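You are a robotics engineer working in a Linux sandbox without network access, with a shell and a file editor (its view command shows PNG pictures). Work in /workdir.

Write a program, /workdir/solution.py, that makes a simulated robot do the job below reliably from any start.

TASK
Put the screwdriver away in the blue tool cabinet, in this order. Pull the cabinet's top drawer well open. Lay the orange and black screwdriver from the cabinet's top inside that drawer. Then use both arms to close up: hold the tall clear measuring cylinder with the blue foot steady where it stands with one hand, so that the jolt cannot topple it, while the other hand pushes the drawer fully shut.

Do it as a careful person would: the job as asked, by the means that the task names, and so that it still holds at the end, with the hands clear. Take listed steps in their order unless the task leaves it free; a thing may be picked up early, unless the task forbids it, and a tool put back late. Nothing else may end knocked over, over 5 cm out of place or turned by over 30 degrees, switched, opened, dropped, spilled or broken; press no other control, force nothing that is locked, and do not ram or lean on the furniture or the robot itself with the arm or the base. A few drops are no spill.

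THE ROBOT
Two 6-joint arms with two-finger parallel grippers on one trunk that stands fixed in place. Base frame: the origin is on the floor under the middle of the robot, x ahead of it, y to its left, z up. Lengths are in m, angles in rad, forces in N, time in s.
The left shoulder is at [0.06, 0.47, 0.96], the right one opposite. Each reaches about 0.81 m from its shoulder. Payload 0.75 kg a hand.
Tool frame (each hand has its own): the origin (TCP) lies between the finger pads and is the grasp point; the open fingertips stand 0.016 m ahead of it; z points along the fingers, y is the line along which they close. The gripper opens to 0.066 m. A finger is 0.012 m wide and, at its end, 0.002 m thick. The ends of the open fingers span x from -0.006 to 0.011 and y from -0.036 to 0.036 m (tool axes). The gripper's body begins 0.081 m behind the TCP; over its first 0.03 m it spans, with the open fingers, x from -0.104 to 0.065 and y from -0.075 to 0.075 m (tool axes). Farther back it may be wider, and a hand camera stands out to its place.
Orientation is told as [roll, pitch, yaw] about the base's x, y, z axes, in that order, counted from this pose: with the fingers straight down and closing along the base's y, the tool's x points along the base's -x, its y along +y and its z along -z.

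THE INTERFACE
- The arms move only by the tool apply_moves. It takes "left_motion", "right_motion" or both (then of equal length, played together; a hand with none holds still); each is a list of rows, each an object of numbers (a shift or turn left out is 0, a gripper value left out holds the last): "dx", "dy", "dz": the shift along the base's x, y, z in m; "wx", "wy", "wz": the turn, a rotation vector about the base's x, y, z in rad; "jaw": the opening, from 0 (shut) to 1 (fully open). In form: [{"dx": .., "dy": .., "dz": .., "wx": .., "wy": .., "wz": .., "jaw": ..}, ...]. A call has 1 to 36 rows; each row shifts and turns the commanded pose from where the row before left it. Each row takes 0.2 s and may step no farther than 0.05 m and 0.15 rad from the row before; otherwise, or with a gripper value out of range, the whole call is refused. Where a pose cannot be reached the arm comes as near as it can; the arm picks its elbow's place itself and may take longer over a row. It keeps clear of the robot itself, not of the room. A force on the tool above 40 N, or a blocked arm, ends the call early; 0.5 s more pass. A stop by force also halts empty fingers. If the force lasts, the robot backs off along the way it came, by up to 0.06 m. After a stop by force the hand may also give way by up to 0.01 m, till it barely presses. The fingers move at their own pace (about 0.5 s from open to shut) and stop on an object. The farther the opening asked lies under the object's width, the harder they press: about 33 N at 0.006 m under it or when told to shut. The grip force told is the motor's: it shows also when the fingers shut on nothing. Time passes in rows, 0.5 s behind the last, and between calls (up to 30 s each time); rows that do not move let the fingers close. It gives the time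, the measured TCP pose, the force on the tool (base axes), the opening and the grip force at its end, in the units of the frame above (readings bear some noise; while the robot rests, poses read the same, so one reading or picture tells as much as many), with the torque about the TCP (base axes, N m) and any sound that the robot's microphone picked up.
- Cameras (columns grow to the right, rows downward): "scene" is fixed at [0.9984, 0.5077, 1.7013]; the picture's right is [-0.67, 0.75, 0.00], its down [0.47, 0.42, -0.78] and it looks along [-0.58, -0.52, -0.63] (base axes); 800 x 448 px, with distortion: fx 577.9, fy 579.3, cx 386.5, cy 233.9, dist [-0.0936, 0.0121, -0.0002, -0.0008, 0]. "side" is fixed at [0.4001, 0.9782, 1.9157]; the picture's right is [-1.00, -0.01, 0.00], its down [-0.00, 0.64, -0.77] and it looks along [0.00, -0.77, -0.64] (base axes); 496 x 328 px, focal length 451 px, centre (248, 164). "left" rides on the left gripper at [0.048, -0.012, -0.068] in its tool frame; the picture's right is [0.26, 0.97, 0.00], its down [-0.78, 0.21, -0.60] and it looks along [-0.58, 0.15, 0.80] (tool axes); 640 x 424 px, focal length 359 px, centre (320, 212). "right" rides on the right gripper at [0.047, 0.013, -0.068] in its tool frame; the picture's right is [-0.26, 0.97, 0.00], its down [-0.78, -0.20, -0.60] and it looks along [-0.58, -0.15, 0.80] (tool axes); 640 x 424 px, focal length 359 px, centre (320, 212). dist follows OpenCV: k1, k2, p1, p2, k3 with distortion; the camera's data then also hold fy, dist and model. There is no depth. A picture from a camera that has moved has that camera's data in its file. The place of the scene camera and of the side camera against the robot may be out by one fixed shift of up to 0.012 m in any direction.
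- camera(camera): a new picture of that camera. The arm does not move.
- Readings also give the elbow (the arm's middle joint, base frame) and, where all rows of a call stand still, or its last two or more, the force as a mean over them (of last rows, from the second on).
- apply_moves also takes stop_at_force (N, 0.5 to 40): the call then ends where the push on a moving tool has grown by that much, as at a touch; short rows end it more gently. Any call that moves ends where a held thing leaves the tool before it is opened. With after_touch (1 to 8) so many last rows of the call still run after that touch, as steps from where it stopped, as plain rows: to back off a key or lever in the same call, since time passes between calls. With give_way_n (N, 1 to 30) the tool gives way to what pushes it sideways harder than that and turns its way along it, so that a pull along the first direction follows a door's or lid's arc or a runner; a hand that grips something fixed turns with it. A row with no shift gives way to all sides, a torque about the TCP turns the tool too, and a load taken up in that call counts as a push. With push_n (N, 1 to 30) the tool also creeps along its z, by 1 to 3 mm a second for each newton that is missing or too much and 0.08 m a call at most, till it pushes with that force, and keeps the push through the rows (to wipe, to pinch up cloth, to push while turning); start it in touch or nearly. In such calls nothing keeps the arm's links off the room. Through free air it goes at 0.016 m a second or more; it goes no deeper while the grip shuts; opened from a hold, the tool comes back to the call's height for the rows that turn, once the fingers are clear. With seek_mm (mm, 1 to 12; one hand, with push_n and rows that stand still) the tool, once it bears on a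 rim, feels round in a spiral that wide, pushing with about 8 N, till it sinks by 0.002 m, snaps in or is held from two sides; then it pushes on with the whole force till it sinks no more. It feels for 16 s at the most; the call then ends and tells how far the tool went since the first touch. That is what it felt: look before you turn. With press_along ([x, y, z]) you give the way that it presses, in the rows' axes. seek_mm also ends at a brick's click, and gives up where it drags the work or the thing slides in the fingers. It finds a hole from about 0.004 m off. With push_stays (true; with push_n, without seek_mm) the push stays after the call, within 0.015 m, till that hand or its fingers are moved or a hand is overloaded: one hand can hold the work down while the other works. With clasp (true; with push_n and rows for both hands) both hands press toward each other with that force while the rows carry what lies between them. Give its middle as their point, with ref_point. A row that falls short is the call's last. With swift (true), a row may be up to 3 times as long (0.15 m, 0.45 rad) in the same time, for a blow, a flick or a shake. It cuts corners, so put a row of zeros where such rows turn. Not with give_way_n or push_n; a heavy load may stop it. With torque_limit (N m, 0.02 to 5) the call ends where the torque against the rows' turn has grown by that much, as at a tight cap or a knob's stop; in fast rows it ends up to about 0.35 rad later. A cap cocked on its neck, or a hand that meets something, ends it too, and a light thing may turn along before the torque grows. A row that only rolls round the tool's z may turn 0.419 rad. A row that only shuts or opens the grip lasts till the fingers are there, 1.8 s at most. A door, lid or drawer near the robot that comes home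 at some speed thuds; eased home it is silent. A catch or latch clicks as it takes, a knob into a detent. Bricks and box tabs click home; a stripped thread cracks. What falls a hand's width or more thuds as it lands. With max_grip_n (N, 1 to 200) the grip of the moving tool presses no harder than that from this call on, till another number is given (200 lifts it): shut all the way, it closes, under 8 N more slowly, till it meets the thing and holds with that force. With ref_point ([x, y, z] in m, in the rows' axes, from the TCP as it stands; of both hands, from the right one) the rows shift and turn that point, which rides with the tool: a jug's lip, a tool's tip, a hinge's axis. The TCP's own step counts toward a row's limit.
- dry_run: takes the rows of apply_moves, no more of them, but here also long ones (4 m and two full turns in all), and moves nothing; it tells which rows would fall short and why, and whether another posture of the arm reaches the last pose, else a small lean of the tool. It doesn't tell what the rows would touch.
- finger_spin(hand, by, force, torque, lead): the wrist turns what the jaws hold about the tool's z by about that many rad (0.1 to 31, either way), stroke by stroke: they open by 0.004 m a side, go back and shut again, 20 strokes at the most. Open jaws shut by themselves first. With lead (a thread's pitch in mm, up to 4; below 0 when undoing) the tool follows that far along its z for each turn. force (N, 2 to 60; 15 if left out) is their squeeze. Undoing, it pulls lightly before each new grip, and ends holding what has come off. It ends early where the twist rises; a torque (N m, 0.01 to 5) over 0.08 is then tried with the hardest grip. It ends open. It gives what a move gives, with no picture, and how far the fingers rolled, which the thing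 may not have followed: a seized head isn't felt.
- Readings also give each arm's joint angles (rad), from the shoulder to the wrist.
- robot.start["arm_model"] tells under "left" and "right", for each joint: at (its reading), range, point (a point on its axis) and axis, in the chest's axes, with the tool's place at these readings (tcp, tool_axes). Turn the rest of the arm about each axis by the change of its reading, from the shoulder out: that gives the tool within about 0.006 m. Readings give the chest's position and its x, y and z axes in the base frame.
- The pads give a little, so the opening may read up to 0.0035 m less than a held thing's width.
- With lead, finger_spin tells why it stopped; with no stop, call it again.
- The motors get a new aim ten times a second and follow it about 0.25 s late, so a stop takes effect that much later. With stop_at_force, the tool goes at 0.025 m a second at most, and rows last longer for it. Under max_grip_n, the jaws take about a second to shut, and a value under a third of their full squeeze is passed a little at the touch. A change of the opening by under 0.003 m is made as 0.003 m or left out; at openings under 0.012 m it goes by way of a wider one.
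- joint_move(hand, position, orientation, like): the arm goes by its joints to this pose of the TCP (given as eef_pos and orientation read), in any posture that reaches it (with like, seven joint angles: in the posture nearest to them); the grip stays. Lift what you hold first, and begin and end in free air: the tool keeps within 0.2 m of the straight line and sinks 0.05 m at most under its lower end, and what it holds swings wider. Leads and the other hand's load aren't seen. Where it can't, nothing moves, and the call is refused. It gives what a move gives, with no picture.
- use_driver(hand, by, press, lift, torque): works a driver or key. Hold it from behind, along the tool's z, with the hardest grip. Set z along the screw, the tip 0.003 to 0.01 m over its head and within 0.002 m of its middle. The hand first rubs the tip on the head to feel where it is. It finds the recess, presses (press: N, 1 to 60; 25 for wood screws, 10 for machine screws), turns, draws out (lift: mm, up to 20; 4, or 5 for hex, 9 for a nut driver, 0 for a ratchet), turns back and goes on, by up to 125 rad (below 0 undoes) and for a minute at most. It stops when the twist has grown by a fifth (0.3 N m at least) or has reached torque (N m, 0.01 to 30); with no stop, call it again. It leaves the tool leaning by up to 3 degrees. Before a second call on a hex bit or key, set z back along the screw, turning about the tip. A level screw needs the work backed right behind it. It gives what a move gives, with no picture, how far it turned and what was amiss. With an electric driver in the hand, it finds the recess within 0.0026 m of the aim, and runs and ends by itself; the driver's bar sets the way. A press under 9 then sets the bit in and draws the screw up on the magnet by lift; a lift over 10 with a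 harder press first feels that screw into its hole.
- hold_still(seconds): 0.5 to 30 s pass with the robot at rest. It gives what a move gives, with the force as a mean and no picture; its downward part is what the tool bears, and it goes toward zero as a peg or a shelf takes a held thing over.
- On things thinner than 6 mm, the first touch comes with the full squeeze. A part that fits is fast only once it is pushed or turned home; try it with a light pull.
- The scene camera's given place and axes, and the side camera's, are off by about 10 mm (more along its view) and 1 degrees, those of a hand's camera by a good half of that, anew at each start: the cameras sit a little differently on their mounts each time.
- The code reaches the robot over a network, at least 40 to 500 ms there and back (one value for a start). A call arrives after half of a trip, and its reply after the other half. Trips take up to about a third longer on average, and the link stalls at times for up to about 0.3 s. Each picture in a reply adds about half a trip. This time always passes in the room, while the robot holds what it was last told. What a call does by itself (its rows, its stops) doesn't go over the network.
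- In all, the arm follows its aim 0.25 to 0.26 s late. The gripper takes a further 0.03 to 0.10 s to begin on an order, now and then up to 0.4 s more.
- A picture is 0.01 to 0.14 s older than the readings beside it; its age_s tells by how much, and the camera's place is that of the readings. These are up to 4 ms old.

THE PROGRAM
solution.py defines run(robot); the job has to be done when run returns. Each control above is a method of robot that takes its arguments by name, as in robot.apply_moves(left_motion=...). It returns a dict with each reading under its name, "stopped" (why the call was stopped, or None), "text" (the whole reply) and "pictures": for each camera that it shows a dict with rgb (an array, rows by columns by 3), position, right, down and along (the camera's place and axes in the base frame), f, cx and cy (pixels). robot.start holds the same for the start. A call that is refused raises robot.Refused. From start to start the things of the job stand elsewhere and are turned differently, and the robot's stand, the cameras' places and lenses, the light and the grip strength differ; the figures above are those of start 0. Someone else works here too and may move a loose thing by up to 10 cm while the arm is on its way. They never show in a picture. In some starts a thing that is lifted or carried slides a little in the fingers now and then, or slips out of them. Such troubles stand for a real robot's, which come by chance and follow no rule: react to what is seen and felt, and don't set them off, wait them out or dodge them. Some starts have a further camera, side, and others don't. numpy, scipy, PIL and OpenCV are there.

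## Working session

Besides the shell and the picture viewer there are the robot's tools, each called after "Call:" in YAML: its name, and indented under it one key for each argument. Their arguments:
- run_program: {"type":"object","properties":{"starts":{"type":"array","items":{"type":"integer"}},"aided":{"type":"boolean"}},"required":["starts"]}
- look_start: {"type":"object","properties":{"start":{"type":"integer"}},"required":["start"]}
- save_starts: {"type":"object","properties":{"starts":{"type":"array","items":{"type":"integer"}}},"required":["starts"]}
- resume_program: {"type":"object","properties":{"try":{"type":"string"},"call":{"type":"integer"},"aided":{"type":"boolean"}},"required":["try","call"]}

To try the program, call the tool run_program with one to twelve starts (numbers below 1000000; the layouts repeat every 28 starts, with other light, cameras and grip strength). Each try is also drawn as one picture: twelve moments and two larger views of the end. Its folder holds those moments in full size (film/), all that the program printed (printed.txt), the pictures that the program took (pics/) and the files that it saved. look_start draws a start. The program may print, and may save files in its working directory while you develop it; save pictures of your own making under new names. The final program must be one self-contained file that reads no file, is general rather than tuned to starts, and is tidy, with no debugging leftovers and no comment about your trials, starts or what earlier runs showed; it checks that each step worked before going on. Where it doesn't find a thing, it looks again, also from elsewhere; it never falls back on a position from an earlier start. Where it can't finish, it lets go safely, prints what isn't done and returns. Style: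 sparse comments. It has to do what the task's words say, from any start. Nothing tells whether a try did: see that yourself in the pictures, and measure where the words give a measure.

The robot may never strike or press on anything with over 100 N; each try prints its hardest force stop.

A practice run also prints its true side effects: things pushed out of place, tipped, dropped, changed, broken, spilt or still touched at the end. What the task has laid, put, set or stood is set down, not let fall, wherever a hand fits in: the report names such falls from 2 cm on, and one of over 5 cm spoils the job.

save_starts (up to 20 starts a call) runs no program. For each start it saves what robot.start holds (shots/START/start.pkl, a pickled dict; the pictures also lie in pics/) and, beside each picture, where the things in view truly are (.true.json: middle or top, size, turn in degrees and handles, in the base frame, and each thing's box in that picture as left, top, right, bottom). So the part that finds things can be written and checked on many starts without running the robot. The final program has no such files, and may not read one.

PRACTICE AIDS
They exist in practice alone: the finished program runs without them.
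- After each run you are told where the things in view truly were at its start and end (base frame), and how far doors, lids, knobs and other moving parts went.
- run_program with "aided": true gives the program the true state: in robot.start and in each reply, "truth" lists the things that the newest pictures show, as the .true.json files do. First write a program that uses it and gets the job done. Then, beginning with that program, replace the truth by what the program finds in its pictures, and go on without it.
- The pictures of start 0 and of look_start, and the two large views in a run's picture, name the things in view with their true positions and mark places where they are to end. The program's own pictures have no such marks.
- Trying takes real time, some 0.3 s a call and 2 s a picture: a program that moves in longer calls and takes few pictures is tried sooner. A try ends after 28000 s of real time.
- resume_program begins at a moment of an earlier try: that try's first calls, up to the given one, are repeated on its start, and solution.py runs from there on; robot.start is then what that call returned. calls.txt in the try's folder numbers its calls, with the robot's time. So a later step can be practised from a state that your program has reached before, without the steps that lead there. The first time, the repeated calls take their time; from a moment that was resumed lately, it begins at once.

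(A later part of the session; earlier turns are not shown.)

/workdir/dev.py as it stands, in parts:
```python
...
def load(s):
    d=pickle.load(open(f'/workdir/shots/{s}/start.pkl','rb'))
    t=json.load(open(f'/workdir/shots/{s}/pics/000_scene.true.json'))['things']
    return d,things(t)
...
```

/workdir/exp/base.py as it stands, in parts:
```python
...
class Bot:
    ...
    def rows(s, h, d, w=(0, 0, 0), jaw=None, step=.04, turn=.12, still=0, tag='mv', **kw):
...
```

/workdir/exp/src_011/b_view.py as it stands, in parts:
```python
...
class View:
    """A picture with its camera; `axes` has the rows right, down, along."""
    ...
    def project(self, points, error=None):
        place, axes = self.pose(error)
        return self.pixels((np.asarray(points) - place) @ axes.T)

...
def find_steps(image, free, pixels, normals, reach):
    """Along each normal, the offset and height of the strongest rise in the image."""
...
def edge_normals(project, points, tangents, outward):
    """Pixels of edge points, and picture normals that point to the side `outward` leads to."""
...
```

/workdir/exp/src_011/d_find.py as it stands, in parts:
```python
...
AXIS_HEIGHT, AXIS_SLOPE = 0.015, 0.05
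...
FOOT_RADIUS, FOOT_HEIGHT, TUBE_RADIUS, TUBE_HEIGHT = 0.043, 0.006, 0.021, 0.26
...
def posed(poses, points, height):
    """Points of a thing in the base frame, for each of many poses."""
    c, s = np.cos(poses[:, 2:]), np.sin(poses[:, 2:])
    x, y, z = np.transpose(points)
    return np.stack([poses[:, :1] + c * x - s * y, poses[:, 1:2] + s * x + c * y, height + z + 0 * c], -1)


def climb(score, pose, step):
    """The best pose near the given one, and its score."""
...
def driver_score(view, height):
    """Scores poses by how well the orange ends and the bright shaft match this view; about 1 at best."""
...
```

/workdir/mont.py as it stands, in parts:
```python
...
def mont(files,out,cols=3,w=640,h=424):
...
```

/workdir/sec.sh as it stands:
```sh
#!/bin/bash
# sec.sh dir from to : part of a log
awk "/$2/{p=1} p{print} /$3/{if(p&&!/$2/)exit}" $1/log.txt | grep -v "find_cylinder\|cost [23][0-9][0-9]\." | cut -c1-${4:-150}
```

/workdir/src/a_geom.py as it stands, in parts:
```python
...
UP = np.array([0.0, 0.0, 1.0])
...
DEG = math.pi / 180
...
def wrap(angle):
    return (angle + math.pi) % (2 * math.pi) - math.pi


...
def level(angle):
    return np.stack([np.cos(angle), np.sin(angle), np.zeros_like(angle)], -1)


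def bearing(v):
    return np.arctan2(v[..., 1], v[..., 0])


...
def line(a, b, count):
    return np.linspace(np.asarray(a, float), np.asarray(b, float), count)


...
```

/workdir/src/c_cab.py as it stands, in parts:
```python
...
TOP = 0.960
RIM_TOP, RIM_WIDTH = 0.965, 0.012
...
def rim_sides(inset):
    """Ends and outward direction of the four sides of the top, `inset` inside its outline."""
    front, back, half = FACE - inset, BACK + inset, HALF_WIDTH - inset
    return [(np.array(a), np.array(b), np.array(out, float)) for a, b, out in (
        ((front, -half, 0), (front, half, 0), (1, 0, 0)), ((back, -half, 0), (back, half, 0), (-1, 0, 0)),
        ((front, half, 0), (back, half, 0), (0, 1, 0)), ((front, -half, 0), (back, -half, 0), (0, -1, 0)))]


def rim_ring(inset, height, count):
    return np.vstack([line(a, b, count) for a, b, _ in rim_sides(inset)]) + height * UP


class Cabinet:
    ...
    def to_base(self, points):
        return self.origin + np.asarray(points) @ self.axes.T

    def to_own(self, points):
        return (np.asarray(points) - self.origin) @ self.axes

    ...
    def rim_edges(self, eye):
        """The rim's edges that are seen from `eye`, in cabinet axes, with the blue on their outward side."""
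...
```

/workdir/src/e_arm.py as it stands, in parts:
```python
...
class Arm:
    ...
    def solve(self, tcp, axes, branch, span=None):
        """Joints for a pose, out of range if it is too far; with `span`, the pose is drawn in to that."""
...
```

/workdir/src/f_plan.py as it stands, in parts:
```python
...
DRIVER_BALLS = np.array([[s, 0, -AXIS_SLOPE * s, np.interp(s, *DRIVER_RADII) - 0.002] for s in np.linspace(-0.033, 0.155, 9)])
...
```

Call:
run_program:
  starts: [114,122,124,136,115,127]

```text
start 114: the program ran to its end; ended at 194 s after 99 calls; force stops 0; side effects: none; picture: runs/012_start114/film.png
truly, at the start (base frame, m): top tool cabinet drawer middle [0.637, -0.001, 0.872], slid to 0.0 (shut 0.0, open 0.375); cross screwdriver middle [0.624, -0.068, 0.975], turned 139.0 degrees; 250 ml measuring cylinder middle [0.544, -0.318, 1.09], turned -119.0 degrees
truly, at the end (base frame, m): top tool cabinet drawer middle [0.637, -0.001, 0.872], slid to -0.0 (shut 0.0, open 0.375); cross screwdriver middle [0.526, -0.153, 0.867], turned 163.0 degrees; 250 ml measuring cylinder middle [0.543, -0.318, 1.09], turned -119.0 degrees
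truly, parts that move: top tool cabinet drawer slides from 0 (shut) to 375 (open) mm: 0 at the start, 0 to 308 on the way, -0 at the end; second tool cabinet drawer slides from 0 (shut) to 375 (open) mm: 0 at the start, 0 to 0 on the way, 0 at the end; third tool cabinet drawer slides from 0 (shut) to 375 (open) mm: 0 at the start, 0 to 0 on the way, 0 at the end; fourth tool cabinet drawer slides from 0 (shut) to 375 (open) mm: 0 at the start, 0 to 0 on the way, 0 at the end
Done: the screwdriver lies in the shut top drawer, and the cylinder stands.

start 122: the program ran to its end; ended at 154 s after 97 calls; force stops 0; side effects: none; picture: runs/012_start122/film.png
truly, at the start (base frame, m): top tool cabinet drawer middle [0.708, -0.142, 0.872], slid to 0.0 (shut 0.0, open 0.375); cross screwdriver middle [0.699, -0.146, 0.975], turned 89.0 degrees; 250 ml measuring cylinder middle [0.545, -0.339, 1.09], turned 4.0 degrees
truly, at the end (base frame, m): top tool cabinet drawer middle [0.708, -0.142, 0.872], slid to -0.0 (shut 0.0, open 0.375); cross screwdriver middle [0.621, -0.267, 0.867], turned 75.0 degrees; 250 ml measuring cylinder middle [0.544, -0.339, 1.09], turned 5.0 degrees
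truly, parts that move: top tool cabinet drawer slides from 0 (shut) to 375 (open) mm: 0 at the start, 0 to 305.9 on the way, -0 at the end; second tool cabinet drawer slides from 0 (shut) to 375 (open) mm: 0 at the start, 0 to 0 on the way, 0 at the end; third tool cabinet drawer slides from 0 (shut) to 375 (open) mm: 0 at the start, 0 to 0 on the way, 0 at the end; fourth tool cabinet drawer slides from 0 (shut) to 375 (open) mm: 0 at the start, 0 to 0 on the way, 0 at the end
Done: the screwdriver lies in the shut top drawer, and the cylinder stands.

start 124: the program ran to its end; ended at 168 s after 101 calls; force stops 0; side effects: none; picture: runs/012_start124/film.png
truly, at the start (base frame, m): top tool cabinet drawer middle [0.637, -0.001, 0.872], slid to 0.0 (shut 0.0, open 0.375); cross screwdriver middle [0.617, -0.116, 0.975], turned 130.0 degrees; 250 ml measuring cylinder middle [0.537, -0.294, 1.09], turned 49.0 degrees
truly, at the end (base frame, m): top tool cabinet drawer middle [0.637, -0.001, 0.872], slid to -0.0 (shut 0.0, open 0.375); cross screwdriver middle [0.529, -0.151, 0.867], turned 166.0 degrees; 250 ml measuring cylinder middle [0.537, -0.296, 1.09], turned 49.0 degrees
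truly, parts that move: top tool cabinet drawer slides from 0 (shut) to 375 (open) mm: 0 at the start, 0 to 311 on the way, -0 at the end; second tool cabinet drawer slides from 0 (shut) to 375 (open) mm: 0 at the start, 0 to 0 on the way, 0 at the end; third tool cabinet drawer slides from 0 (shut) to 375 (open) mm: 0 at the start, 0 to 0 on the way, 0 at the end; fourth tool cabinet drawer slides from 0 (shut) to 375 (open) mm: 0 at the start, 0 to 0 on the way, 0 at the end
Done: the screwdriver lies in the shut top drawer, and the cylinder stands.

start 136: the program ran to its end; ended at 140 s after 96 calls; force stops 1, the hardest at 40 N; side effects: screwdriver was dropped, not set down; picture: runs/012_start136/film.png
truly, at the start (base frame, m): top tool cabinet drawer middle [0.708, -0.072, 0.872], slid to 0.0 (shut 0.0, open 0.375); cross screwdriver middle [0.624, -0.042, 0.975], turned -148.0 degrees; 250 ml measuring cylinder middle [0.613, -0.244, 1.09], turned 90.0 degrees
truly, at the end (base frame, m): top tool cabinet drawer middle [0.708, -0.072, 0.872], slid to -0.0 (shut 0.0, open 0.375); cross screwdriver middle [0.683, -0.046, 0.867], turned 5.0 degrees; 250 ml measuring cylinder middle [0.614, -0.244, 1.09], turned 90.0 degrees
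truly, parts that move: top tool cabinet drawer slides from 0 (shut) to 375 (open) mm: 0 at the start, 0 to 308.2 on the way, -0 at the end; second tool cabinet drawer slides from 0 (shut) to 375 (open) mm: 0 at the start, 0 to 0 on the way, 0 at the end; third tool cabinet drawer slides from 0 (shut) to 375 (open) mm: 0 at the start, 0 to 0 on the way, 0 at the end; fourth tool cabinet drawer slides from 0 (shut) to 375 (open) mm: 0 at the start, 0 to 0 on the way, 0 at the end
Done: the screwdriver lies in the shut top drawer, and the cylinder stands.

start 115: the program ran to its end; ended at 241 s after 157 calls; force stops 1, the hardest at 40 N; side effects: none; picture: runs/012_start115/film.png
truly, at the start (base frame, m): top tool cabinet drawer middle [0.708, -0.142, 0.872], slid to 0.0 (shut 0.0, open 0.375); cross screwdriver middle [0.667, -0.03, 0.975], turned 45.0 degrees; 250 ml measuring cylinder middle [0.735, -0.336, 1.09], turned -23.0 degrees
truly, at the end (base frame, m): top tool cabinet drawer middle [0.708, -0.142, 0.872], slid to -0.0 (shut 0.0, open 0.375); cross screwdriver middle [0.717, -0.186, 0.867], turned 60.0 degrees; 250 ml measuring cylinder middle [0.732, -0.329, 1.09], turned -18.0 degrees
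truly, parts that move: top tool cabinet drawer slides from 0 (shut) to 375 (open) mm: 0 at the start, 0 to 308.5 on the way, -0 at the end; second tool cabinet drawer slides from 0 (shut) to 375 (open) mm: 0 at the start, 0 to 0 on the way, 0 at the end; third tool cabinet drawer slides from 0 (shut) to 375 (open) mm: 0 at the start, 0 to 0 on the way, 0 at the end; fourth tool cabinet drawer slides from 0 (shut) to 375 (open) mm: 0 at the start, 0 to 0 on the way, 0 at the end
Done: the screwdriver lies in the shut top drawer, and the cylinder stands.

start 127: the program ran to its end; ended at 128 s after 90 calls; force stops 2, the hardest at 42 N; side effects: none; picture: runs/012_start127/film.png
truly, at the start (base frame, m): top tool cabinet drawer middle [0.779, -0.001, 0.872], slid to 0.0 (shut 0.0, open 0.375); cross screwdriver middle [0.655, -0.065, 0.975], turned 19.0 degrees; 250 ml measuring cylinder middle [0.659, -0.264, 1.09], turned 28.0 degrees
truly, at the end (base frame, m): top tool cabinet drawer middle [0.779, -0.001, 0.872], slid to -0.0 (shut 0.0, open 0.375); cross screwdriver middle [0.742, -0.15, 0.867], turned 51.0 degrees; 250 ml measuring cylinder middle [0.66, -0.268, 1.09], turned 28.0 degrees
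truly, parts that move: top tool cabinet drawer slides from 0 (shut) to 375 (open) mm: 0 at the start, 0 to 308.8 on the way, -0 at the end; second tool cabinet drawer slides from 0 (shut) to 375 (open) mm: 0 at the start, 0 to 0 on the way, 0 at the end; third tool cabinet drawer slides from 0 (shut) to 375 (open) mm: 0 at the start, 0 to 0 on the way, 0 at the end; fourth tool cabinet drawer slides from 0 (shut) to 375 (open) mm: 0 at the start, 0 to 0 on the way, 0 at the end
Done: the screwdriver lies in the shut top drawer, and the cylinder stands.
```

```bash
cd /workdir; ./sec.sh runs/012_start136 '<< open_drawer' '>> close_up' 190; cat runs/012_start136/printed.txt; grep "STOP\|REFUSED" runs/012_*/log.txt | cut -c1-220
```

```text
<< open_drawer None
    find_driver [ 0.669 -0.01 ] yaw -148.2 z 0.96 m 2.17
    plan_lay right cost 0.7 [ 0.074  0.115 -3.135  0.021] tcp [0.374 0.016 0.87 ]
>> approach_driver
 27 t  46.5 apply r n 3 [0.356, -0.3011, 1.2708] F [-3.6, -2.2, -11.8] w 0.042 0.0 
 28 t  48.1 joint r n 0 [0.551, -0.0852, 1.0629] F [-19.1, -16.1, -7.6] w 0.042 0.1 
 29 t  49.0 apply r n 1 [0.5491, -0.0853, 1.0595] F [24.7, 19.3, 8.1] w 0.042 0.1 
        miss [-1.4  0.  -1.7] deg 0.3  q [ 0.68  0.52  0.95 -0.06  1.01  0.15]
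    error 032_right [ 1.3 -1.  -2.6] [-0.1  0.7 -0.2]
    find_driver [ 0.671 -0.011] yaw -148.4 z 0.96 m 2.88
 33 t  52.1 apply r n 7 [0.5832, -0.0667, 1.0152] F [-23.5, -17.8, -6.0] w 0.042 0.0 
        miss [ 1.7 -0.7  2.4] deg 0.2  q [ 0.67  0.69  0.82 -0.07  0.97  0.16]
    error 036_right [ 1.1 -0.3 -1.4] [-0.1  0.9 -0.3]
    find_driver [ 0.671 -0.011] yaw -148.4 z 0.96 m 2.56
 37 t  54.1 apply r n 1 [0.5815, -0.0643, 1.0086] F [4.5, 3.5, 6.8] w 0.042 0.0 
        miss [-0.4  1.5 -2.8] deg 0.1  q [ 0.68  0.7   0.83 -0.09  0.95  0.17]
<< approach_driver right cost 3.4 [ 0.075  0.651 -0.015  3.142  0.008  0.036] tcp [ 0.603 -0.053  0.978]
    plan_lay right cost 0.7 [ 0.073  0.116 -3.145  0.009] tcp [0.375 0.015 0.87 ]
>> pick_driver
 38 t  56.2 apply r n 7 [0.6015, -0.0527, 0.981] F [-27.1, -21.5, -6.6] w 0.042 0.0 
        miss [-1.   0.3  1.7] deg 0.7 touch q [ 0.67  0.83  0.68 -0.07  0.97  0.14]
 39 t  57.6 apply r n 4 [0.6021, -0.0524, 0.9802] F [0.1, 0.9, 6.9] w 0.0421 0.0 
        sink from 6.0 to 5.2
 40 t  60.2 apply r n 8 [0.6046, -0.0559, 0.9799] F [-23.0, -19.4, 0.5] w 0.0051 32.7 
 41 t  62.6 apply r n 9 [0.5916, -0.0583, 1.0258] F [-1.2, -1.6, -11.3] w 0.0051 33.1 
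        miss [-4.2  3.4 -2.7] deg 1.2  q [ 0.67  0.8   0.57 -0.05  1.12  0.11]
<< pick_driver True
>> lay_driver
 42 t  64.3 apply r n 3 [0.5676, -0.0342, 1.0565] F [1.2, 2.1, 3.0] w 0.006 0.1 STOP stopped in row 3 (right hand): the force on the tool passed its limit at 40 N (the readings are from afte
 43 t  67.2 apply r n11 [0.4074, 0.0295, 1.0334] F [14.1, 27.6, 4.4] w 0.006 0.0 
 44 t  68.4 apply r n 3 [0.3737, 0.0134, 1.019] F [9.0, 22.2, 1.8] w 0.006 0.0 
 45 t  69.4 apply r n 1 [0.3721, 0.0165, 1.0218] F [-9.2, -24.9, -7.6] w 0.006 0.1 
        miss [-1.2  1.5  0.9] deg 0.6  q [ 1.2   0.62  0.91 -0.62  1.38  1.25]
 46 t  72.4 apply r n12 [0.3737, 0.0146, 0.8848] F [2.3, 5.8, 5.5] w 0.006 0.0 
        miss [ 0.3 -0.8 -0.2] deg 0.4  q [ 1.2   0.72  1.21 -0.72  1.08  1.52]
 47 t  73.8 apply r n 4 [0.374, 0.0134, 0.8697] F [-8.3, -20.9, 5.1] w 0.0057 0.1 
        sink from 20.8 to 5.2
 48 t  76.4 apply r n 6 [0.3742, 0.0125, 0.8705] F [-2.1, -5.5, 1.0] w 0.0279 0.0 
 49 t  78.2 apply r n 6 [0.3625, 0.0153, 0.9174] F [-0.1, -2.7, -8.6] w 0.0281 0.0 
        miss [0.4 1.8 1.1] deg 0.3  q [ 1.22  0.68  1.15 -0.69  1.18  1.45]
 50 t  80.0 apply r n 6 [0.362, 0.0155, 1.0221] F [-0.5, -1.5, -8.9] w 0.0281 0.1 
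        miss [-0.9  0.5  1.4] deg 0.2  q [ 1.22  0.63  0.9  -0.64  1.43  1.25]
<< lay_driver True
    error 053_right [ 0.3  0.5 -3.5] [ 0.4 -0.1 -0.2]
    find_driver [0.404 0.166] yaw 8.4 z 0.852 m 1.49
>> close_up
Done: the screwdriver lies in the shut top drawer, and the cylinder stands.
runs/012_start115/log.txt:REFUSED joint_move left it found no way there; nothing moved
runs/012_start115/log.txt:146 t 224.0 apply l n 2 [0.5707, -0.0273, 0.9112] F [-5.6, 6.2, 2.5] w 0.0094 0.1 STOP stopped in row 2 (left hand): the force on the tool passed its limit at 40 N (the readings are from after t
runs/012_start122/log.txt:REFUSED joint_move left it found no way there; nothing moved
runs/012_start127/log.txt: 15 t  26.4 apply l n 8 [0.6155, 0.0639, 0.9192] F [-8.1, 7.4, 1.0] w 0.0655 0.1 STOP stopped in row 8 (left hand): the force on the tool passed its limit at 42 N (the readings are from after th
runs/012_start127/log.txt: 43 t  62.8 apply r n 3 [0.5602, -0.032, 1.0539] F [-11.6, -13.0, -6.9] w 0.0325 19.9 STOP stopped in row 3 (right hand): the force on the tool passed its limit at 40 N (the readings are from af
runs/012_start136/log.txt: 42 t  64.3 apply r n 3 [0.5676, -0.0342, 1.0565] F [1.2, 2.1, 3.0] w 0.006 0.1 STOP stopped in row 3 (right hand): the force on the tool passed its limit at 40 N (the readings are from after th
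```

View /workdir/runs/012_start136/film.png

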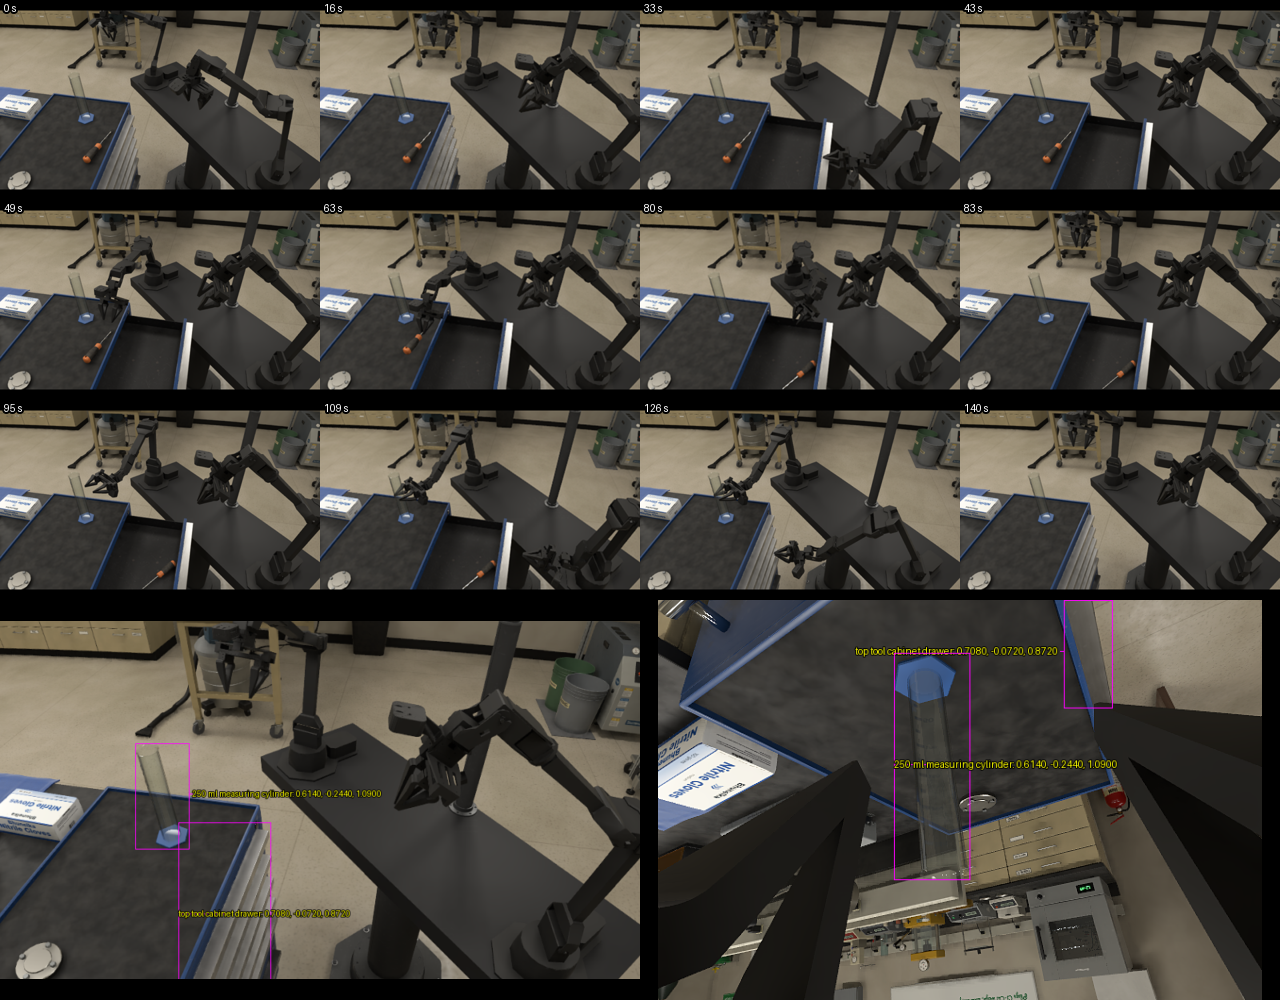

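```bash
cd /workdir; ./sec.sh runs/012_start127 '>> open_drawer' '<< open_drawer' 150 | head -16; ./sec.sh runs/012_start127 '>> pick_driver' '<< lay_driver' 130 | grep -v miss; echo; ./sec.sh runs/012_start115 '<< open_drawer' '<< close_up' 135 | grep -v "miss\|error\|plan_lay"
```

```text
>> open_drawer
    plan_pull left cost 1.5 [ 0.064  0.024  0.175 -0.713 -1.   ] tcp [0.613 0.071 0.912]
 11 t  20.4 joint l n 0 [0.5852, 0.1396, 1.0695] F [2.7, -1.2, 7.5] w 0.0661 0.1 
 12 t  22.1 joint l n 0 [0.5792, 0.1152, 0.9252] F [3.3, -3.8, 6.5] w 0.0661 0.1 
 13 t  23.0 joint l n 0 [0.5757, 0.1094, 0.9245] F [2.6, -1.4, 5.3] w 0.0661 0.1 
 14 t  24.0 apply l n 2 [0.5879, 0.0943, 0.9232] F [-14.4, 11.1, 4.4] w 0.0661 0.0 
        miss [2.  0.3 2.7] deg 0.4  q [-0.58  0.69  1.66  0.2  -0.69 -1.72]
 15 t  26.4 apply l n 8 [0.6155, 0.0639, 0.9192] F [-8.1, 7.4, 1.0] w 0.0655 0.1 STOP stopped in row 8 (left hand): the force on the tool passed its l
        miss [-3.9  1.5 -2. ] deg 0.5  q [-0.6   0.8   1.45  0.22 -0.58 -1.76]
 16 t  28.0 apply l n 3 [0.616, 0.0626, 0.9291] F [-2.5, 1.7, 2.8] w 0.026 20.2 
 17 t  33.2 apply l n23 [0.398, 0.281, 0.9278] F [13.4, -5.6, -2.2] w 0.0249 19.7 
        miss [ 4.3  2.6 -1.8] deg 0.9 touch q [-0.31  0.25  2.68  0.41 -1.3  -1.68]
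 18 t  34.9 apply l n 4 [0.3935, 0.2796, 0.925] F [7.2, 0.1, -11.4] w 0.0658 0.0 
 19 t  36.5 apply l n 5 [0.3569, 0.3139, 0.9165] F [8.7, -3.8, -15.3] w 0.0658 0.1 
        miss [-0.3 -0.2 -7.4] deg 1.0  q [-0.16  0.24  2.83  0.57 -1.4  -1.63]
 20 t  38.2 joint l n 0 [0.4128, 0.4473, 0.9622] F [0.0, -0.4, -14.3] w 0.0658 0.0 
>> pick_driver
 38 t  54.6 apply r n 7 [0.5983, -0.0798, 0.9857] F [-25.2, -18.8, -4.7] w 0.0661 0.1 
 39 t  56.0 apply r n 4 [0.5998, -0.0795, 0.9818] F [4.9, 5.7, 5.5] w 0.0661 0.0 
        sink from 9.2 to 4.8
 40 t  58.2 apply r n 8 [0.5997, -0.0799, 0.9807] F [-20.1, -17.2, -0.7] w 0.0325 19.3 
 41 t  60.4 apply r n 8 [0.5905, -0.0834, 1.0287] F [-0.9, -1.2, -10.4] w 0.0325 19.6 
<< pick_driver True
>> lay_driver
 42 t  61.8 apply r n 2 [0.5748, -0.0501, 1.0487] F [1.1, 0.6, -7.1] w 0.0325 19.8 
 43 t  62.8 apply r n 3 [0.5602, -0.032, 1.0539] F [-11.6, -13.0, -6.9] w 0.0325 19.9 STOP stopped in row 3 (right hand): the forc
 44 t  64.3 apply r n 4 [0.4792, 0.0373, 1.0227] F [16.8, 20.7, 6.0] w 0.0325 19.0 
 45 t  65.2 apply r n 1 [0.4771, 0.0383, 1.0152] F [21.4, 27.0, 6.5] w 0.0325 19.8 
 46 t  67.9 apply r n11 [0.4781, 0.0362, 0.8862] F [3.6, 4.4, 5.4] w 0.0325 19.4 
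 47 t  69.3 apply r n 4 [0.478, 0.0355, 0.8711] F [-9.6, -12.0, 3.3] w 0.0325 19.7 
        sink from 20.3 to 6.2
 48 t  71.5 apply r n 6 [0.4821, 0.032, 0.8708] F [-4.2, -7.5, 4.9] w 0.0549 0.1 
 49 t  73.2 apply r n 6 [0.473, 0.0255, 0.915] F [15.6, 18.2, -3.8] w 0.0552 0.1 
 50 t  75.0 apply r n 6 [0.4733, 0.0273, 1.0274] F [-17.0, -22.5, -9.1] w 0.0552 0.1 
<< lay_driver True

<< open_drawer None
    find_driver [ 0.628 -0.069] yaw 45.6 z 0.96 m 1.92
>> approach_driver
 25 t  42.9 apply r n 3 [0.3665, -0.3286, 1.2693] F [3.0, 0.7, 2.6] w 0.066 0.0 
 26 t  45.9 joint r n 0 [0.582, -0.1361, 1.0627] F [-22.5, -12.0, -7.4] w 0.066 0.0 
 27 t  46.7 apply r n 1 [0.5809, -0.1363, 1.0601] F [25.5, 12.9, 8.7] w 0.066 0.1 
    find_driver [ 0.626 -0.058] yaw -140.0 z 0.96 m 1.03
 31 t  49.9 apply r n 7 [0.5752, -0.1479, 1.138] F [-27.2, -12.1, -16.4] w 0.066 0.1 
<< approach_driver None
    find_driver [ 0.629 -0.069] yaw 45.9 z 0.96 m 1.36
>> approach_driver
 35 t  52.8 apply r n 3 [0.5755, -0.1481, 1.1384] F [-21.8, -9.9, -12.8] w 0.066 0.0 
 36 t  54.1 joint r n 0 [0.5791, -0.1328, 1.0601] F [25.2, 12.9, 7.5] w 0.066 0.0 
 37 t  54.9 apply r n 1 [0.579, -0.1326, 1.0606] F [20.4, 10.3, 3.7] w 0.066 0.1 
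    find_driver [ 0.626 -0.058] yaw -140.0 z 0.96 m 1.09
 41 t  58.1 apply r n 7 [0.5742, -0.1447, 1.1363] F [-27.1, -12.0, -15.4] w 0.066 0.1 
<< approach_driver None
    find_driver [ 0.629 -0.069] yaw 45.9 z 0.96 m 1.23
>> approach_driver
 45 t  61.7 apply r n 3 [0.5745, -0.145, 1.1368] F [-21.5, -9.6, -11.6] w 0.066 0.1 
 46 t  63.0 joint r n 0 [0.5792, -0.1357, 1.0598] F [28.2, 12.5, 7.0] w 0.066 0.0 
 47 t  63.8 apply r n 1 [0.5788, -0.1354, 1.0594] F [18.4, 8.0, 3.0] w 0.066 0.1 
    find_driver [ 0.627 -0.058] yaw -140.3 z 0.96 m 1.12
 51 t  67.1 apply r n 7 [0.573, -0.1475, 1.1366] F [-27.2, -11.6, -15.2] w 0.066 0.0 
<< approach_driver None
    find_driver [ 0.628 -0.056] yaw -140.0 z 0.96 m 1.01
>> approach_driver
 55 t  70.8 apply r n 3 [0.5732, -0.1478, 1.1372] F [-20.6, -9.4, -12.7] w 0.066 0.0 
 56 t  73.8 joint r n 0 [0.5561, -0.1062, 1.052] F [24.0, 16.9, 7.5] w 0.066 0.0 
 57 t  74.6 apply r n 1 [0.555, -0.1046, 1.0522] F [21.8, 15.8, 6.6] w 0.066 0.1 
    find_driver [ 0.625 -0.072] yaw 45.6 z 0.96 m 2.36
 61 t  77.9 apply r n 7 [0.5457, -0.1125, 1.1286] F [-22.6, -17.1, -15.3] w 0.066 0.0 
<< approach_driver None
    find_driver [ 0.627 -0.071] yaw 45.9 z 0.96 m 2.62
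>> approach_driver
 65 t  80.7 apply r n 3 [0.5457, -0.1123, 1.1291] F [-18.3, -13.6, -11.6] w 0.066 0.0 
 66 t  83.7 joint r n 0 [0.5848, -0.1488, 1.0577] F [19.6, 9.6, 7.1] w 0.066 0.0 
 67 t  84.5 apply r n 1 [0.5855, -0.1486, 1.0663] F [-0.4, -0.3, -7.9] w 0.066 0.1 
    find_driver [ 0.629 -0.068] yaw 45.6 z 0.96 m 1.12
 71 t  87.8 apply r n 7 [0.6063, -0.1127, 1.014] F [-25.0, -13.8, -7.6] w 0.066 0.0 
    find_driver [ 0.629 -0.068] yaw 45.9 z 0.96 m 1.37
 75 t  90.0 apply r n 1 [0.605, -0.1121, 1.014] F [27.4, 15.2, 3.2] w 0.066 0.1 
<< approach_driver right cost 1.6 [-0.016 -0.638  0.21   3.142  0.005  0.036] tcp [ 0.616 -0.083  0.98 ]
>> pick_driver
 76 t  92.2 apply r n 7 [0.6174, -0.0905, 0.985] F [-26.3, -16.3, -5.4] w 0.066 0.1 
 77 t  93.6 apply r n 4 [0.6178, -0.0909, 0.9773] F [-17.4, -9.5, -0.8] w 0.066 0.1 
        sink from 8.3 to 0.5
 78 t 115.4 apply r n 8 [0.6164, -0.0878, 0.9768] F [1.5, 0.8, 7.4] w 0.0386 31.8 
 79 t 117.6 apply r n 6 [0.6141, -0.0844, 0.9778] F [-24.5, -12.4, -4.1] w 0.0655 0.1 
 80 t 119.5 apply r n 6 [0.6086, -0.0967, 1.0257] F [-2.8, -1.1, -8.9] w 0.0658 0.2 
 81 t 120.5 apply r n 2 [0.6093, -0.097, 1.0448] F [-27.9, -14.9, -10.3] w 0.0658 0.1 
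<< pick_driver False
    find_driver [ 0.627 -0.068] yaw 44.1 z 0.96 m 1.17
>> approach_driver
 85 t 123.9 apply r n 3 [0.6096, -0.0972, 1.0451] F [-21.4, -10.8, -8.4] w 0.0658 0.1 
 86 t 125.2 joint r n 0 [0.5832, -0.1455, 1.0648] F [24.7, 13.9, 8.4] w 0.0658 0.1 
 87 t 126.0 apply r n 1 [0.5849, -0.1475, 1.0658] F [-22.5, -10.3, -10.1] w 0.0658 0.1 
    find_driver [ 0.629 -0.068] yaw 45.3 z 0.96 m 1.12
 91 t 129.3 apply r n 7 [0.604, -0.1116, 1.0151] F [-24.2, -11.9, -5.5] w 0.0658 0.0 
    find_driver [ 0.629 -0.069] yaw 45.6 z 0.96 m 1.35
 95 t 131.5 apply r n 1 [0.6045, -0.1172, 1.014] F [-22.9, -11.9, -8.1] w 0.0658 0.1 
<< approach_driver right cost 1.6 [-0.02  -0.628  0.208  3.142  0.005  0.034] tcp [ 0.613 -0.086  0.98 ]
>> pick_driver
 96 t 133.6 apply r n 7 [0.617, -0.094, 0.9842] F [-27.5, -15.9, -6.6] w 0.0658 0.1 
 97 t 135.1 apply r n 4 [0.6167, -0.0934, 0.9778] F [-26.4, -14.1, -3.8] w 0.0658 0.1 
        sink from 6.8 to 0.5
 98 t 156.5 apply r n 8 [0.6142, -0.0897, 0.9769] F [-10.6, -4.4, 2.4] w 0.0384 31.7 
 99 t 158.7 apply r n 8 [0.6089, -0.099, 1.0234] F [1.3, 0.2, -8.9] w 0.0331 33.0 
<< pick_driver True
>> lay_driver
100 t 160.6 apply r n 4 [0.6011, -0.0858, 1.0557] F [31.5, 17.7, 9.0] w 0.0331 33.1 
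101 t 162.0 apply r n 4 [0.5427, -0.0667, 1.046] F [24.9, 16.5, 5.9] w 0.0331 32.7 
102 t 163.6 apply r n 5 [0.4633, -0.0371, 1.0238] F [19.3, 15.7, 2.4] w 0.0331 32.6 
103 t 164.4 apply r n 1 [0.4667, -0.0418, 1.022] F [17.2, 14.8, 1.3] w 0.0331 33.3 
104 t 167.5 apply r n12 [0.4642, -0.0414, 0.8882] F [3.4, 3.2, 5.3] w 0.0331 33.2 
105 t 168.9 apply r n 4 [0.4638, -0.0422, 0.8743] F [-15.7, -14.4, 6.0] w 0.033 33.1 
        sink from 22.3 to 8.5
106 t 171.1 apply r n 6 [0.465, -0.0436, 0.8694] F [-10.9, -9.2, 4.1] w 0.0547 0.0 
107 t 172.9 apply r n 6 [0.4613, -0.0561, 0.912] F [7.2, 7.4, -6.4] w 0.055 0.0 
108 t 174.8 apply r n 6 [0.4642, -0.057, 1.0266] F [-0.6, -1.5, -9.5] w 0.055 0.1 
<< lay_driver True
    find_driver [ 0.464 -0.013] yaw 60.0 z 0.852 m 1.62
>> close_up
112 t 178.6 joint r n 0 [0.3704, -0.3391, 1.2634] F [0.2, 1.6, -11.8] w 0.055 0.0 
    measure_opening 0.3089185616640282
    plan_hold right cost 1.3 [-0.104  0.     0.14   0.621] tcp [ 0.739 -0.332  1.1  ]
    plan_pull left cost 1.2 [ 0.022 -0.007  0.171  0.456 -0.577] tcp [ 0.574 -0.041  0.912]
117 t 182.3 apply l n 3 [0.3315, 0.218, 1.285] F [-1.5, 2.6, -6.6] w 0.0095 0.2 
>> hold_cylinder
118 t 183.7 apply r n 3 [0.3703, -0.3408, 1.2651] F [2.7, 1.0, -3.8] w 0.0659 0.1 
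    plan_hold right cost 1.3 [-0.104  0.     0.139  0.422] tcp [ 0.739 -0.332  1.099]
119 t 187.8 joint r n 0 [0.611, -0.3524, 1.0999] F [2.6, 2.0, 5.4] w 0.0659 0.1 
120 t 188.7 apply r n 1 [0.6106, -0.3526, 1.0994] F [0.2, 0.5, 5.5] w 0.0659 0.0 
    plan_hold right cost 1.1 [-0.078  0.     0.137  0.482] tcp [ 0.745 -0.342  1.097]
124 t 191.7 apply r n 7 [0.6846, -0.3628, 1.1046] F [-16.8, -3.8, -2.3] w 0.0659 0.1 
    plan_hold right cost 1.1 [-0.09   0.     0.139  0.446] tcp [ 0.745 -0.345  1.099]
128 t 193.5 apply r n 1 [0.6853, -0.3631, 1.1054] F [-16.1, -4.2, 0.2] w 0.0659 0.0 
129 t 196.3 apply r n10 [0.7491, -0.3565, 1.1045] F [-21.1, -3.7, -1.6] w 0.0659 0.1 
130 t 197.1 apply r n 1 [0.7494, -0.3543, 1.1043] F [5.7, 1.0, 0.0] w 0.0659 0.1 
131 t 200.1 apply r n 3 [0.7493, -0.3552, 1.104] F [1.6, 0.7, -0.1] w 0.0432 10.1 
<< hold_cylinder None
132 t 202.3 joint l n 0 [0.4452, 0.1196, 1.2517] F [-0.7, -1.4, 6.0] w 0.0095 0.0 
REFUSED joint_move left it found no way there; nothing moved
134 t 204.4 joint l n 0 [0.44, 0.1184, 1.0805] F [-0.6, -1.1, 5.8] w 0.0095 0.1 
135 t 206.4 joint l n 0 [0.3134, 0.2237, 0.9988] F [0.7, -2.9, 9.9] w 0.0095 0.1 
136 t 207.4 joint l n 0 [0.3259, 0.2093, 0.9209] F [-4.9, 6.3, 7.8] w 0.0095 0.0 
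>> push_drawer
137 t 208.5 apply l n 2 [0.3357, 0.1983, 0.9167] F [-5.5, 5.4, 6.1] w 0.0095 0.2 
138 t 215.5 apply l n32 [0.5584, -0.018, 0.9128] F [-12.7, 12.0, 5.8] w 0.0095 0.0 
139 t 216.5 apply l n 2 [0.5604, -0.0197, 0.9117] F [-13.1, 12.7, 4.5] w 0.0095 0.1  HEARD click
140 t 217.6 apply l n 2 [0.562, -0.0208, 0.9114] F [-14.3, 13.4, 5.2] w 0.0095 0.1 
141 t 218.6 apply l n 2 [0.5639, -0.0209, 0.9113] F [-13.6, 13.1, 4.3] w 0.0095 0.2 
142 t 219.6 apply l n 2 [0.5657, -0.0225, 0.9121] F [-14.2, 12.6, 5.3] w 0.0095 0.1 
143 t 220.6 apply l n 2 [0.5668, -0.0238, 0.9113] F [-14.2, 14.1, 5.0] w 0.0095 0.0 
144 t 221.7 apply l n 2 [0.5684, -0.0251, 0.911] F [-13.4, 13.7, 4.7] w 0.0095 0.2 
145 t 222.7 apply l n 2 [0.57, -0.0265, 0.9112] F [-14.0, 12.5, 5.4] w 0.0095 0.1 
146 t 224.0 apply l n 2 [0.5707, -0.0273, 0.9112] F [-5.6, 6.2, 2.5] w 0.0094 0.1 STOP stopped in row 2 (left hand): the force on the t
147 t 225.6 apply l n 5 [0.5337, 0.0084, 0.9022] F [12.1, -12.5, -8.8] w 0.0095 0.1 
<< push_drawer None
    measure_opening -0.0010000000000000078
>> release_cylinder
150 t 228.3 apply r n 7 [0.7491, -0.3543, 1.1034] F [4.3, 2.1, 0.7] w 0.066 0.1 
151 t 230.9 apply r n10 [0.6607, -0.3631, 1.0978] F [17.8, 3.9, -1.8] w 0.066 0.1 
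<< release_cylinder None
<< close_up None
```

```bash
cd /workdir; cat > /tmp/rv.py <<'E'
import sys,pickle,glob,re; sys.path.insert(0,'/workdir')
exec(''.join(open(f).read() for f in sorted(glob.glob('/workdir/src/[a-f]_*.py'))))
np.set_printoptions(precision=3,suppress=True,linewidth=200)
def views(run):
    rec,c=pickle.load(open(run+'/rec.pkl','rb')); files=sorted(f for f in glob.glob(run+'/pics/*.png') if not f.split('/')[-1].startswith('000'))
    out={}
    for r,f in zip([r for r in rec if r[0]=='view'],files):
        out[r[1]['tag']]=(r,f)
    def get(tag):
        r,f=out[tag]; bgr=cv2.imread(f)
        v=View(dict(rgb=bgr[...,::-1],position=[0,0,0],right=[1,0,0],down=[0,1,0],along=[0,0,1],f=1,cx=0,cy=0)); v.__dict__.update(r[1]); v.bgr=bgr; v.file=f
        v.free=(cv2.imdecode(r[2],0)>127).astype(np.float32); return v
    return list(out),get,Cabinet(*c)
def draw(v,cab,pose=None,surface=TOP,cyl=None):
    im=v.bgr.copy(); im[v.free<.5]//=2
    for p in v.project(cab.to_base(rim_ring(0,RIM_TOP,40))): cv2.circle(im,(int(p[0]),int(p[1])),1,(0,255,0),-1)
    if pose is not None:
        pts=posed(np.array([pose]),DRIVER_BALLS[:,:3],surface+AXIS_HEIGHT)[0]
        for p in v.project(pts): cv2.circle(im,(int(p[0]),int(p[1])),2,(0,255,255),-1)
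    if cyl is not None:
        for h,r in ((.003,FOOT_RADIUS),(.14,TUBE_RADIUS),(.26,TUBE_RADIUS)):
            for p in v.project(np.r_[cyl[:2],TOP+h]+r*level(np.arange(24)*15*DEG)): cv2.circle(im,(int(p[0]),int(p[1])),1,(0,0,255),-1)
    return im
E
cat > /tmp/t6.py <<'E'
exec(open('/tmp/rv.py').read()); from mont import mont
tags,get,cab=views('runs/012_start115'); V=[get(t) for t in ('028_scene','029_side','030_right')]
P=np.array([.628,-.069,45.6*DEG]); Q=np.array([.626,-.058,-140*DEG])
for v in V: print(driver_score(v,TOP+AXIS_HEIGHT)(np.array([P,Q])), climb(driver_score(v,TOP+AXIS_HEIGHT),P,.004))
mont([draw(v,cab,P) for v in V]+[draw(get('074_right'),cab,P)],'pics/z.png',2)
E
python3 /tmp/t6.py; grep "error" runs/012_start115/log.txt | cut -c1-90
```

```text
[1.108 0.583] (array([ 0.629, -0.068,  0.791]), np.float64(1.1174193615526198))
[0.    0.004] (array([ 0.628, -0.069,  0.796]), np.float64(0.0))
[-0.096  0.445] (array([ 0.622, -0.069,  0.976]), np.float64(0.15254180943549836))
    error 009_left [-4.6  0.3 -3.8] [ 2.9 -0.5 -1.2]
    error 010_right [5.4 0.7 2.1] [ 2.9 -2.6 -1.5]
    error 030_right [ 7.3 -1.1  1.7] [ 1.8 -2.8 -0.7]
    error 034_right [10.  -3.8  1.1] [ 0.1 -2.8 -0.4]
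    error 040_right [ 7.3 -1.2  3. ] [ 1.1 -2.6 -0.5]
    error 044_right [ 9.5 -3.3  2.5] [-0.2 -2.6 -0.3]
    error 050_right [ 7.1 -1.   4. ] [ 0.9 -2.3 -0.7]
    error 054_right [ 9.1 -3.   3.5] [-0.4 -2.3 -0.5]
    error 060_right [-0.8  7.5 -1. ] [ 1.8 -3.  -3.8]
    error 064_right [-1.8  8.  -0.9] [ 3.1 -2.7 -3.2]
    error 123_right [-4.2 11.9 -5.6] [ 5.8 -2.6 -3.4]
```

View /workdir/pics/z.png

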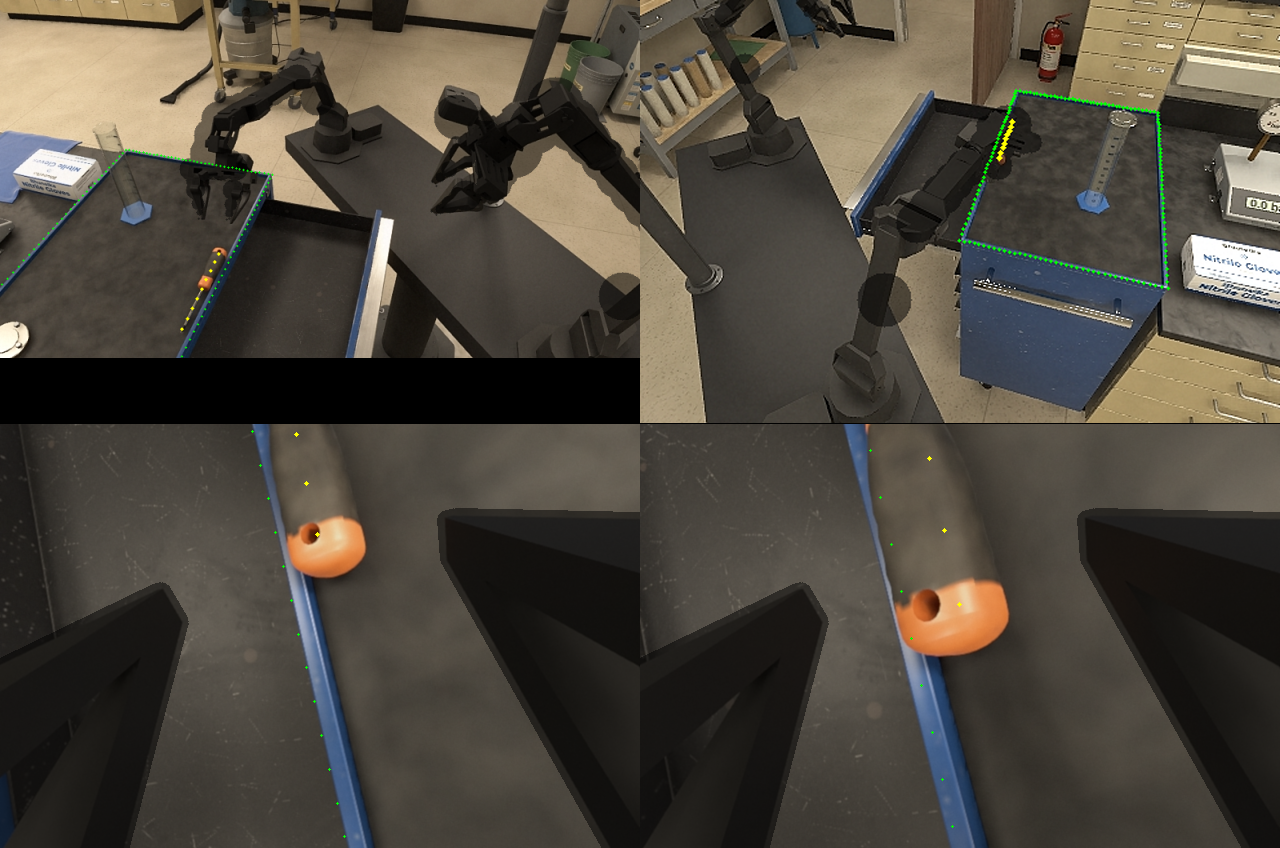

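```bash
cd /workdir; cat > /tmp/t7.py <<'E'
exec(open('/tmp/rv.py').read()); import dev
from scipy.sparse import lil_matrix
import re
runs=['runs/010_start0']+sorted(glob.glob('runs/011_*'))+sorted(glob.glob('runs/012_*'))
V=[]
for run in runs:
    s=int(run.split('start')[1])%28; d,T=dev.load(s); h,a,u=dev.cab(T); true=Cabinet(*h[:2],bearing(a))
    tags,get,cab=views(run); L=open(run+'/log.txt').read(); ok=set(re.findall(r'error (\S+)',L))
    print(run, true.to_own(cab.origin)[:2]*1000, wrap(cab.yaw-true.yaw)/DEG)
    fixed=[t for t in tags if 'scene' in t or 'side' in t][:2]
    for t in fixed+[t for t in tags if t in ok][:9]:
        v=get(t); v.rgb=v.bgr=v.light=v.orange=None; v.hand=t not in fixed
        v.spread=np.array([.012]*3+[1*DEG]*3) if not v.hand else np.array([.006]*3+[3*DEG]*3)
        v.blue=v.blue.astype(np.float16); v.free=v.free.astype(np.uint8); V.append((v,true))
pickle.dump([(v.__dict__,(*c.origin[:2],c.yaw)) for v,c in V],open('/tmp/rimviews.pkl','wb')); print(len(V))
E
python3 /tmp/t7.py
cat > /tmp/t8.py <<'E'
exec(open('/tmp/rv.py').read())
from scipy.sparse import lil_matrix
V=[]
for d,c in pickle.load(open('/tmp/rimviews.pkl','rb')):
    v=View.__new__(View); v.__dict__.update(d); v.blue=v.blue.astype(np.float32); v.free=v.free.astype(np.float32); V.append((v,Cabinet(*c)))
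def setp(p):
    global FACE,BACK,HALF_WIDTH,RIM_WIDTH,RIM_TOP
    FACE,BACK,HALF_WIDTH,RIM_WIDTH,RIM_TOP=p[:5]
p=np.array([FACE,BACK,HALF_WIDTH,.009,.967,0,0]); E=np.array([v.error for v,c in V])
for it,reach in enumerate((12,8,5,3)):
    setp(p); TR=[]
    for (v,c),e in zip(V,E):
        v.error=e; pts,tan,out=c.rim_edges(v.place)
        px,n=edge_normals(lambda q:v.project(c.to_base(q)),pts,tan,out); off,hh=find_steps(v.blue,v.free,px,n,reach if v.hand else min(reach,4))
        g=hh>.09; TR.append((g,(px+off[:,None]*n)[g],n[g],c.to_own(v.place)))
    def pts_of(c,eye,p):
        f,b,h,w,t=p[:5]; rows=[]
        for a0,b0,out in (((f-w,-h+w),(f-w,h-w),(1,0)),((b+w,-h+w),(b+w,h-w),(-1,0)),((f-w,h-w),(b+w,h-w),(0,1)),((f-w,-h+w),(b+w,-h+w),(0,-1))):
            rows.append((np.r_[a0,0],np.r_[b0,0],np.r_[out,0.]))
        P=[]
        for (a0,b0,out),(a1,_,_) in zip(rows,rim_sides(RIM_WIDTH)):
            if (eye-a1)@out<0: P+=[line(a0,b0,42)[1:-1]+TOP*UP,line(a0,b0,22)[1:-1]+t*UP+w*out]
            else: P.append(line(a0,b0,42)[1:-1]+t*UP)
        return c.to_base(np.vstack(P))
    def res(k,p,e):
        (v,c),(g,px,n,eye)=V[k],TR[k]
        r=np.sum((v.project(pts_of(c,eye,p)[g],e)-px)*n,1)+p[5+v.hand]
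        return np.r_[r/np.sqrt(1+(r/(reach/3))**2)*.5,e/v.spread]
    for gn in range(4):
        H=np.zeros((7,7)); b=np.zeros(7); keep=[]; tot=0
        for k in range(len(V)):
            r=res(k,p,E[k]); tot+=r@r
            Jp=np.stack([(res(k,p+1e-5*d,E[k])-r)/1e-5 for d in np.eye(7)],1); Je=np.stack([(res(k,p,E[k]+1e-5*d)-r)/1e-5 for d in np.eye(6)],1)
            A=np.linalg.pinv(Je); Q=Jp-Je@(A@Jp); H+=Q.T@Q; b+=Q.T@r; keep.append((A@r,A@Jp))
        dp=-np.linalg.solve(H,b)*.7; p=p+dp
        for k,(a,B) in enumerate(keep): E[k]-=(a*.7+B@dp)
    print(reach,p[:5].round(4).tolist(),p[5:],round(tot),sum(t[0].sum() for t in TR),np.sqrt(np.diag(np.linalg.inv(H)))*1000)
hand=np.array([v.hand for v,c in V]); print('hand mean',E[hand].mean(0)*[1e3,1e3,1e3,57,57,57],'sd',E[hand].std(0)*[1e3,1e3,1e3,57,57,57]); print('fixed',E[~hand].mean(0)*[1e3,1e3,1e3,57,57,57])
E
python3 /tmp/t8.py
```

```text
runs/010_start0 [-0.808  0.836] -0.3232224016429364
runs/011_start10 [4.859 0.059] -0.32124418327082593
runs/011_start14 [3.908 0.436] -0.18436981685446702
runs/011_start16 [4.092 2.276] -0.025400316574019154
runs/011_start2 [ 1.061 -0.694] -0.09012513130836557
runs/011_start26 [1.837 0.345] -0.04215488972247947
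runs/011_start9 [3.924 1.311] 0.3784712733256857
runs/012_start114 [2.481 4.398] -0.08389730399114156
runs/012_start115 [3.301 1.389] 0.36392420246833257
runs/012_start122 [4.349 0.087] 0.14888842106022077
runs/012_start124 [4.128 2.018] -0.19359819230238307
runs/012_start127 [5.9   1.622] 0.6911691727446007
runs/012_start136 [4.15  2.789] -0.05857528164527741
113
12 [-0.0299, -0.4919, 0.3399, 0.0105, 0.9678] [ 0.009 -0.005] 2383 13071 [ 0.775  1.144  0.479  0.184  0.247 53.195 74.63 ]
8 [-0.0299, -0.4918, 0.3402, 0.0107, 0.9681] [0.078 0.07 ] 1734 13095 [ 0.778  1.151  0.483  0.192  0.263 55.856 78.811]
5 [-0.0299, -0.4918, 0.3403, 0.0108, 0.9687] [0.087 0.228] 1121 13052 [ 0.786  1.167  0.489  0.206  0.287 61.049 85.528]
3 [-0.03, -0.4918, 0.3404, 0.0109, 0.9691] [0.048 0.376] 698 13001 [ 0.802  1.195  0.501  0.234  0.317 69.031 95.28 ]
hand mean [ 0.225  0.441 -0.181 -0.004  0.462 -0.342] sd [2.523 3.989 3.048 2.441 1.792 1.397]
fixed [ 0.435  0.367  0.6    0.089  0.128 -0.018]
```

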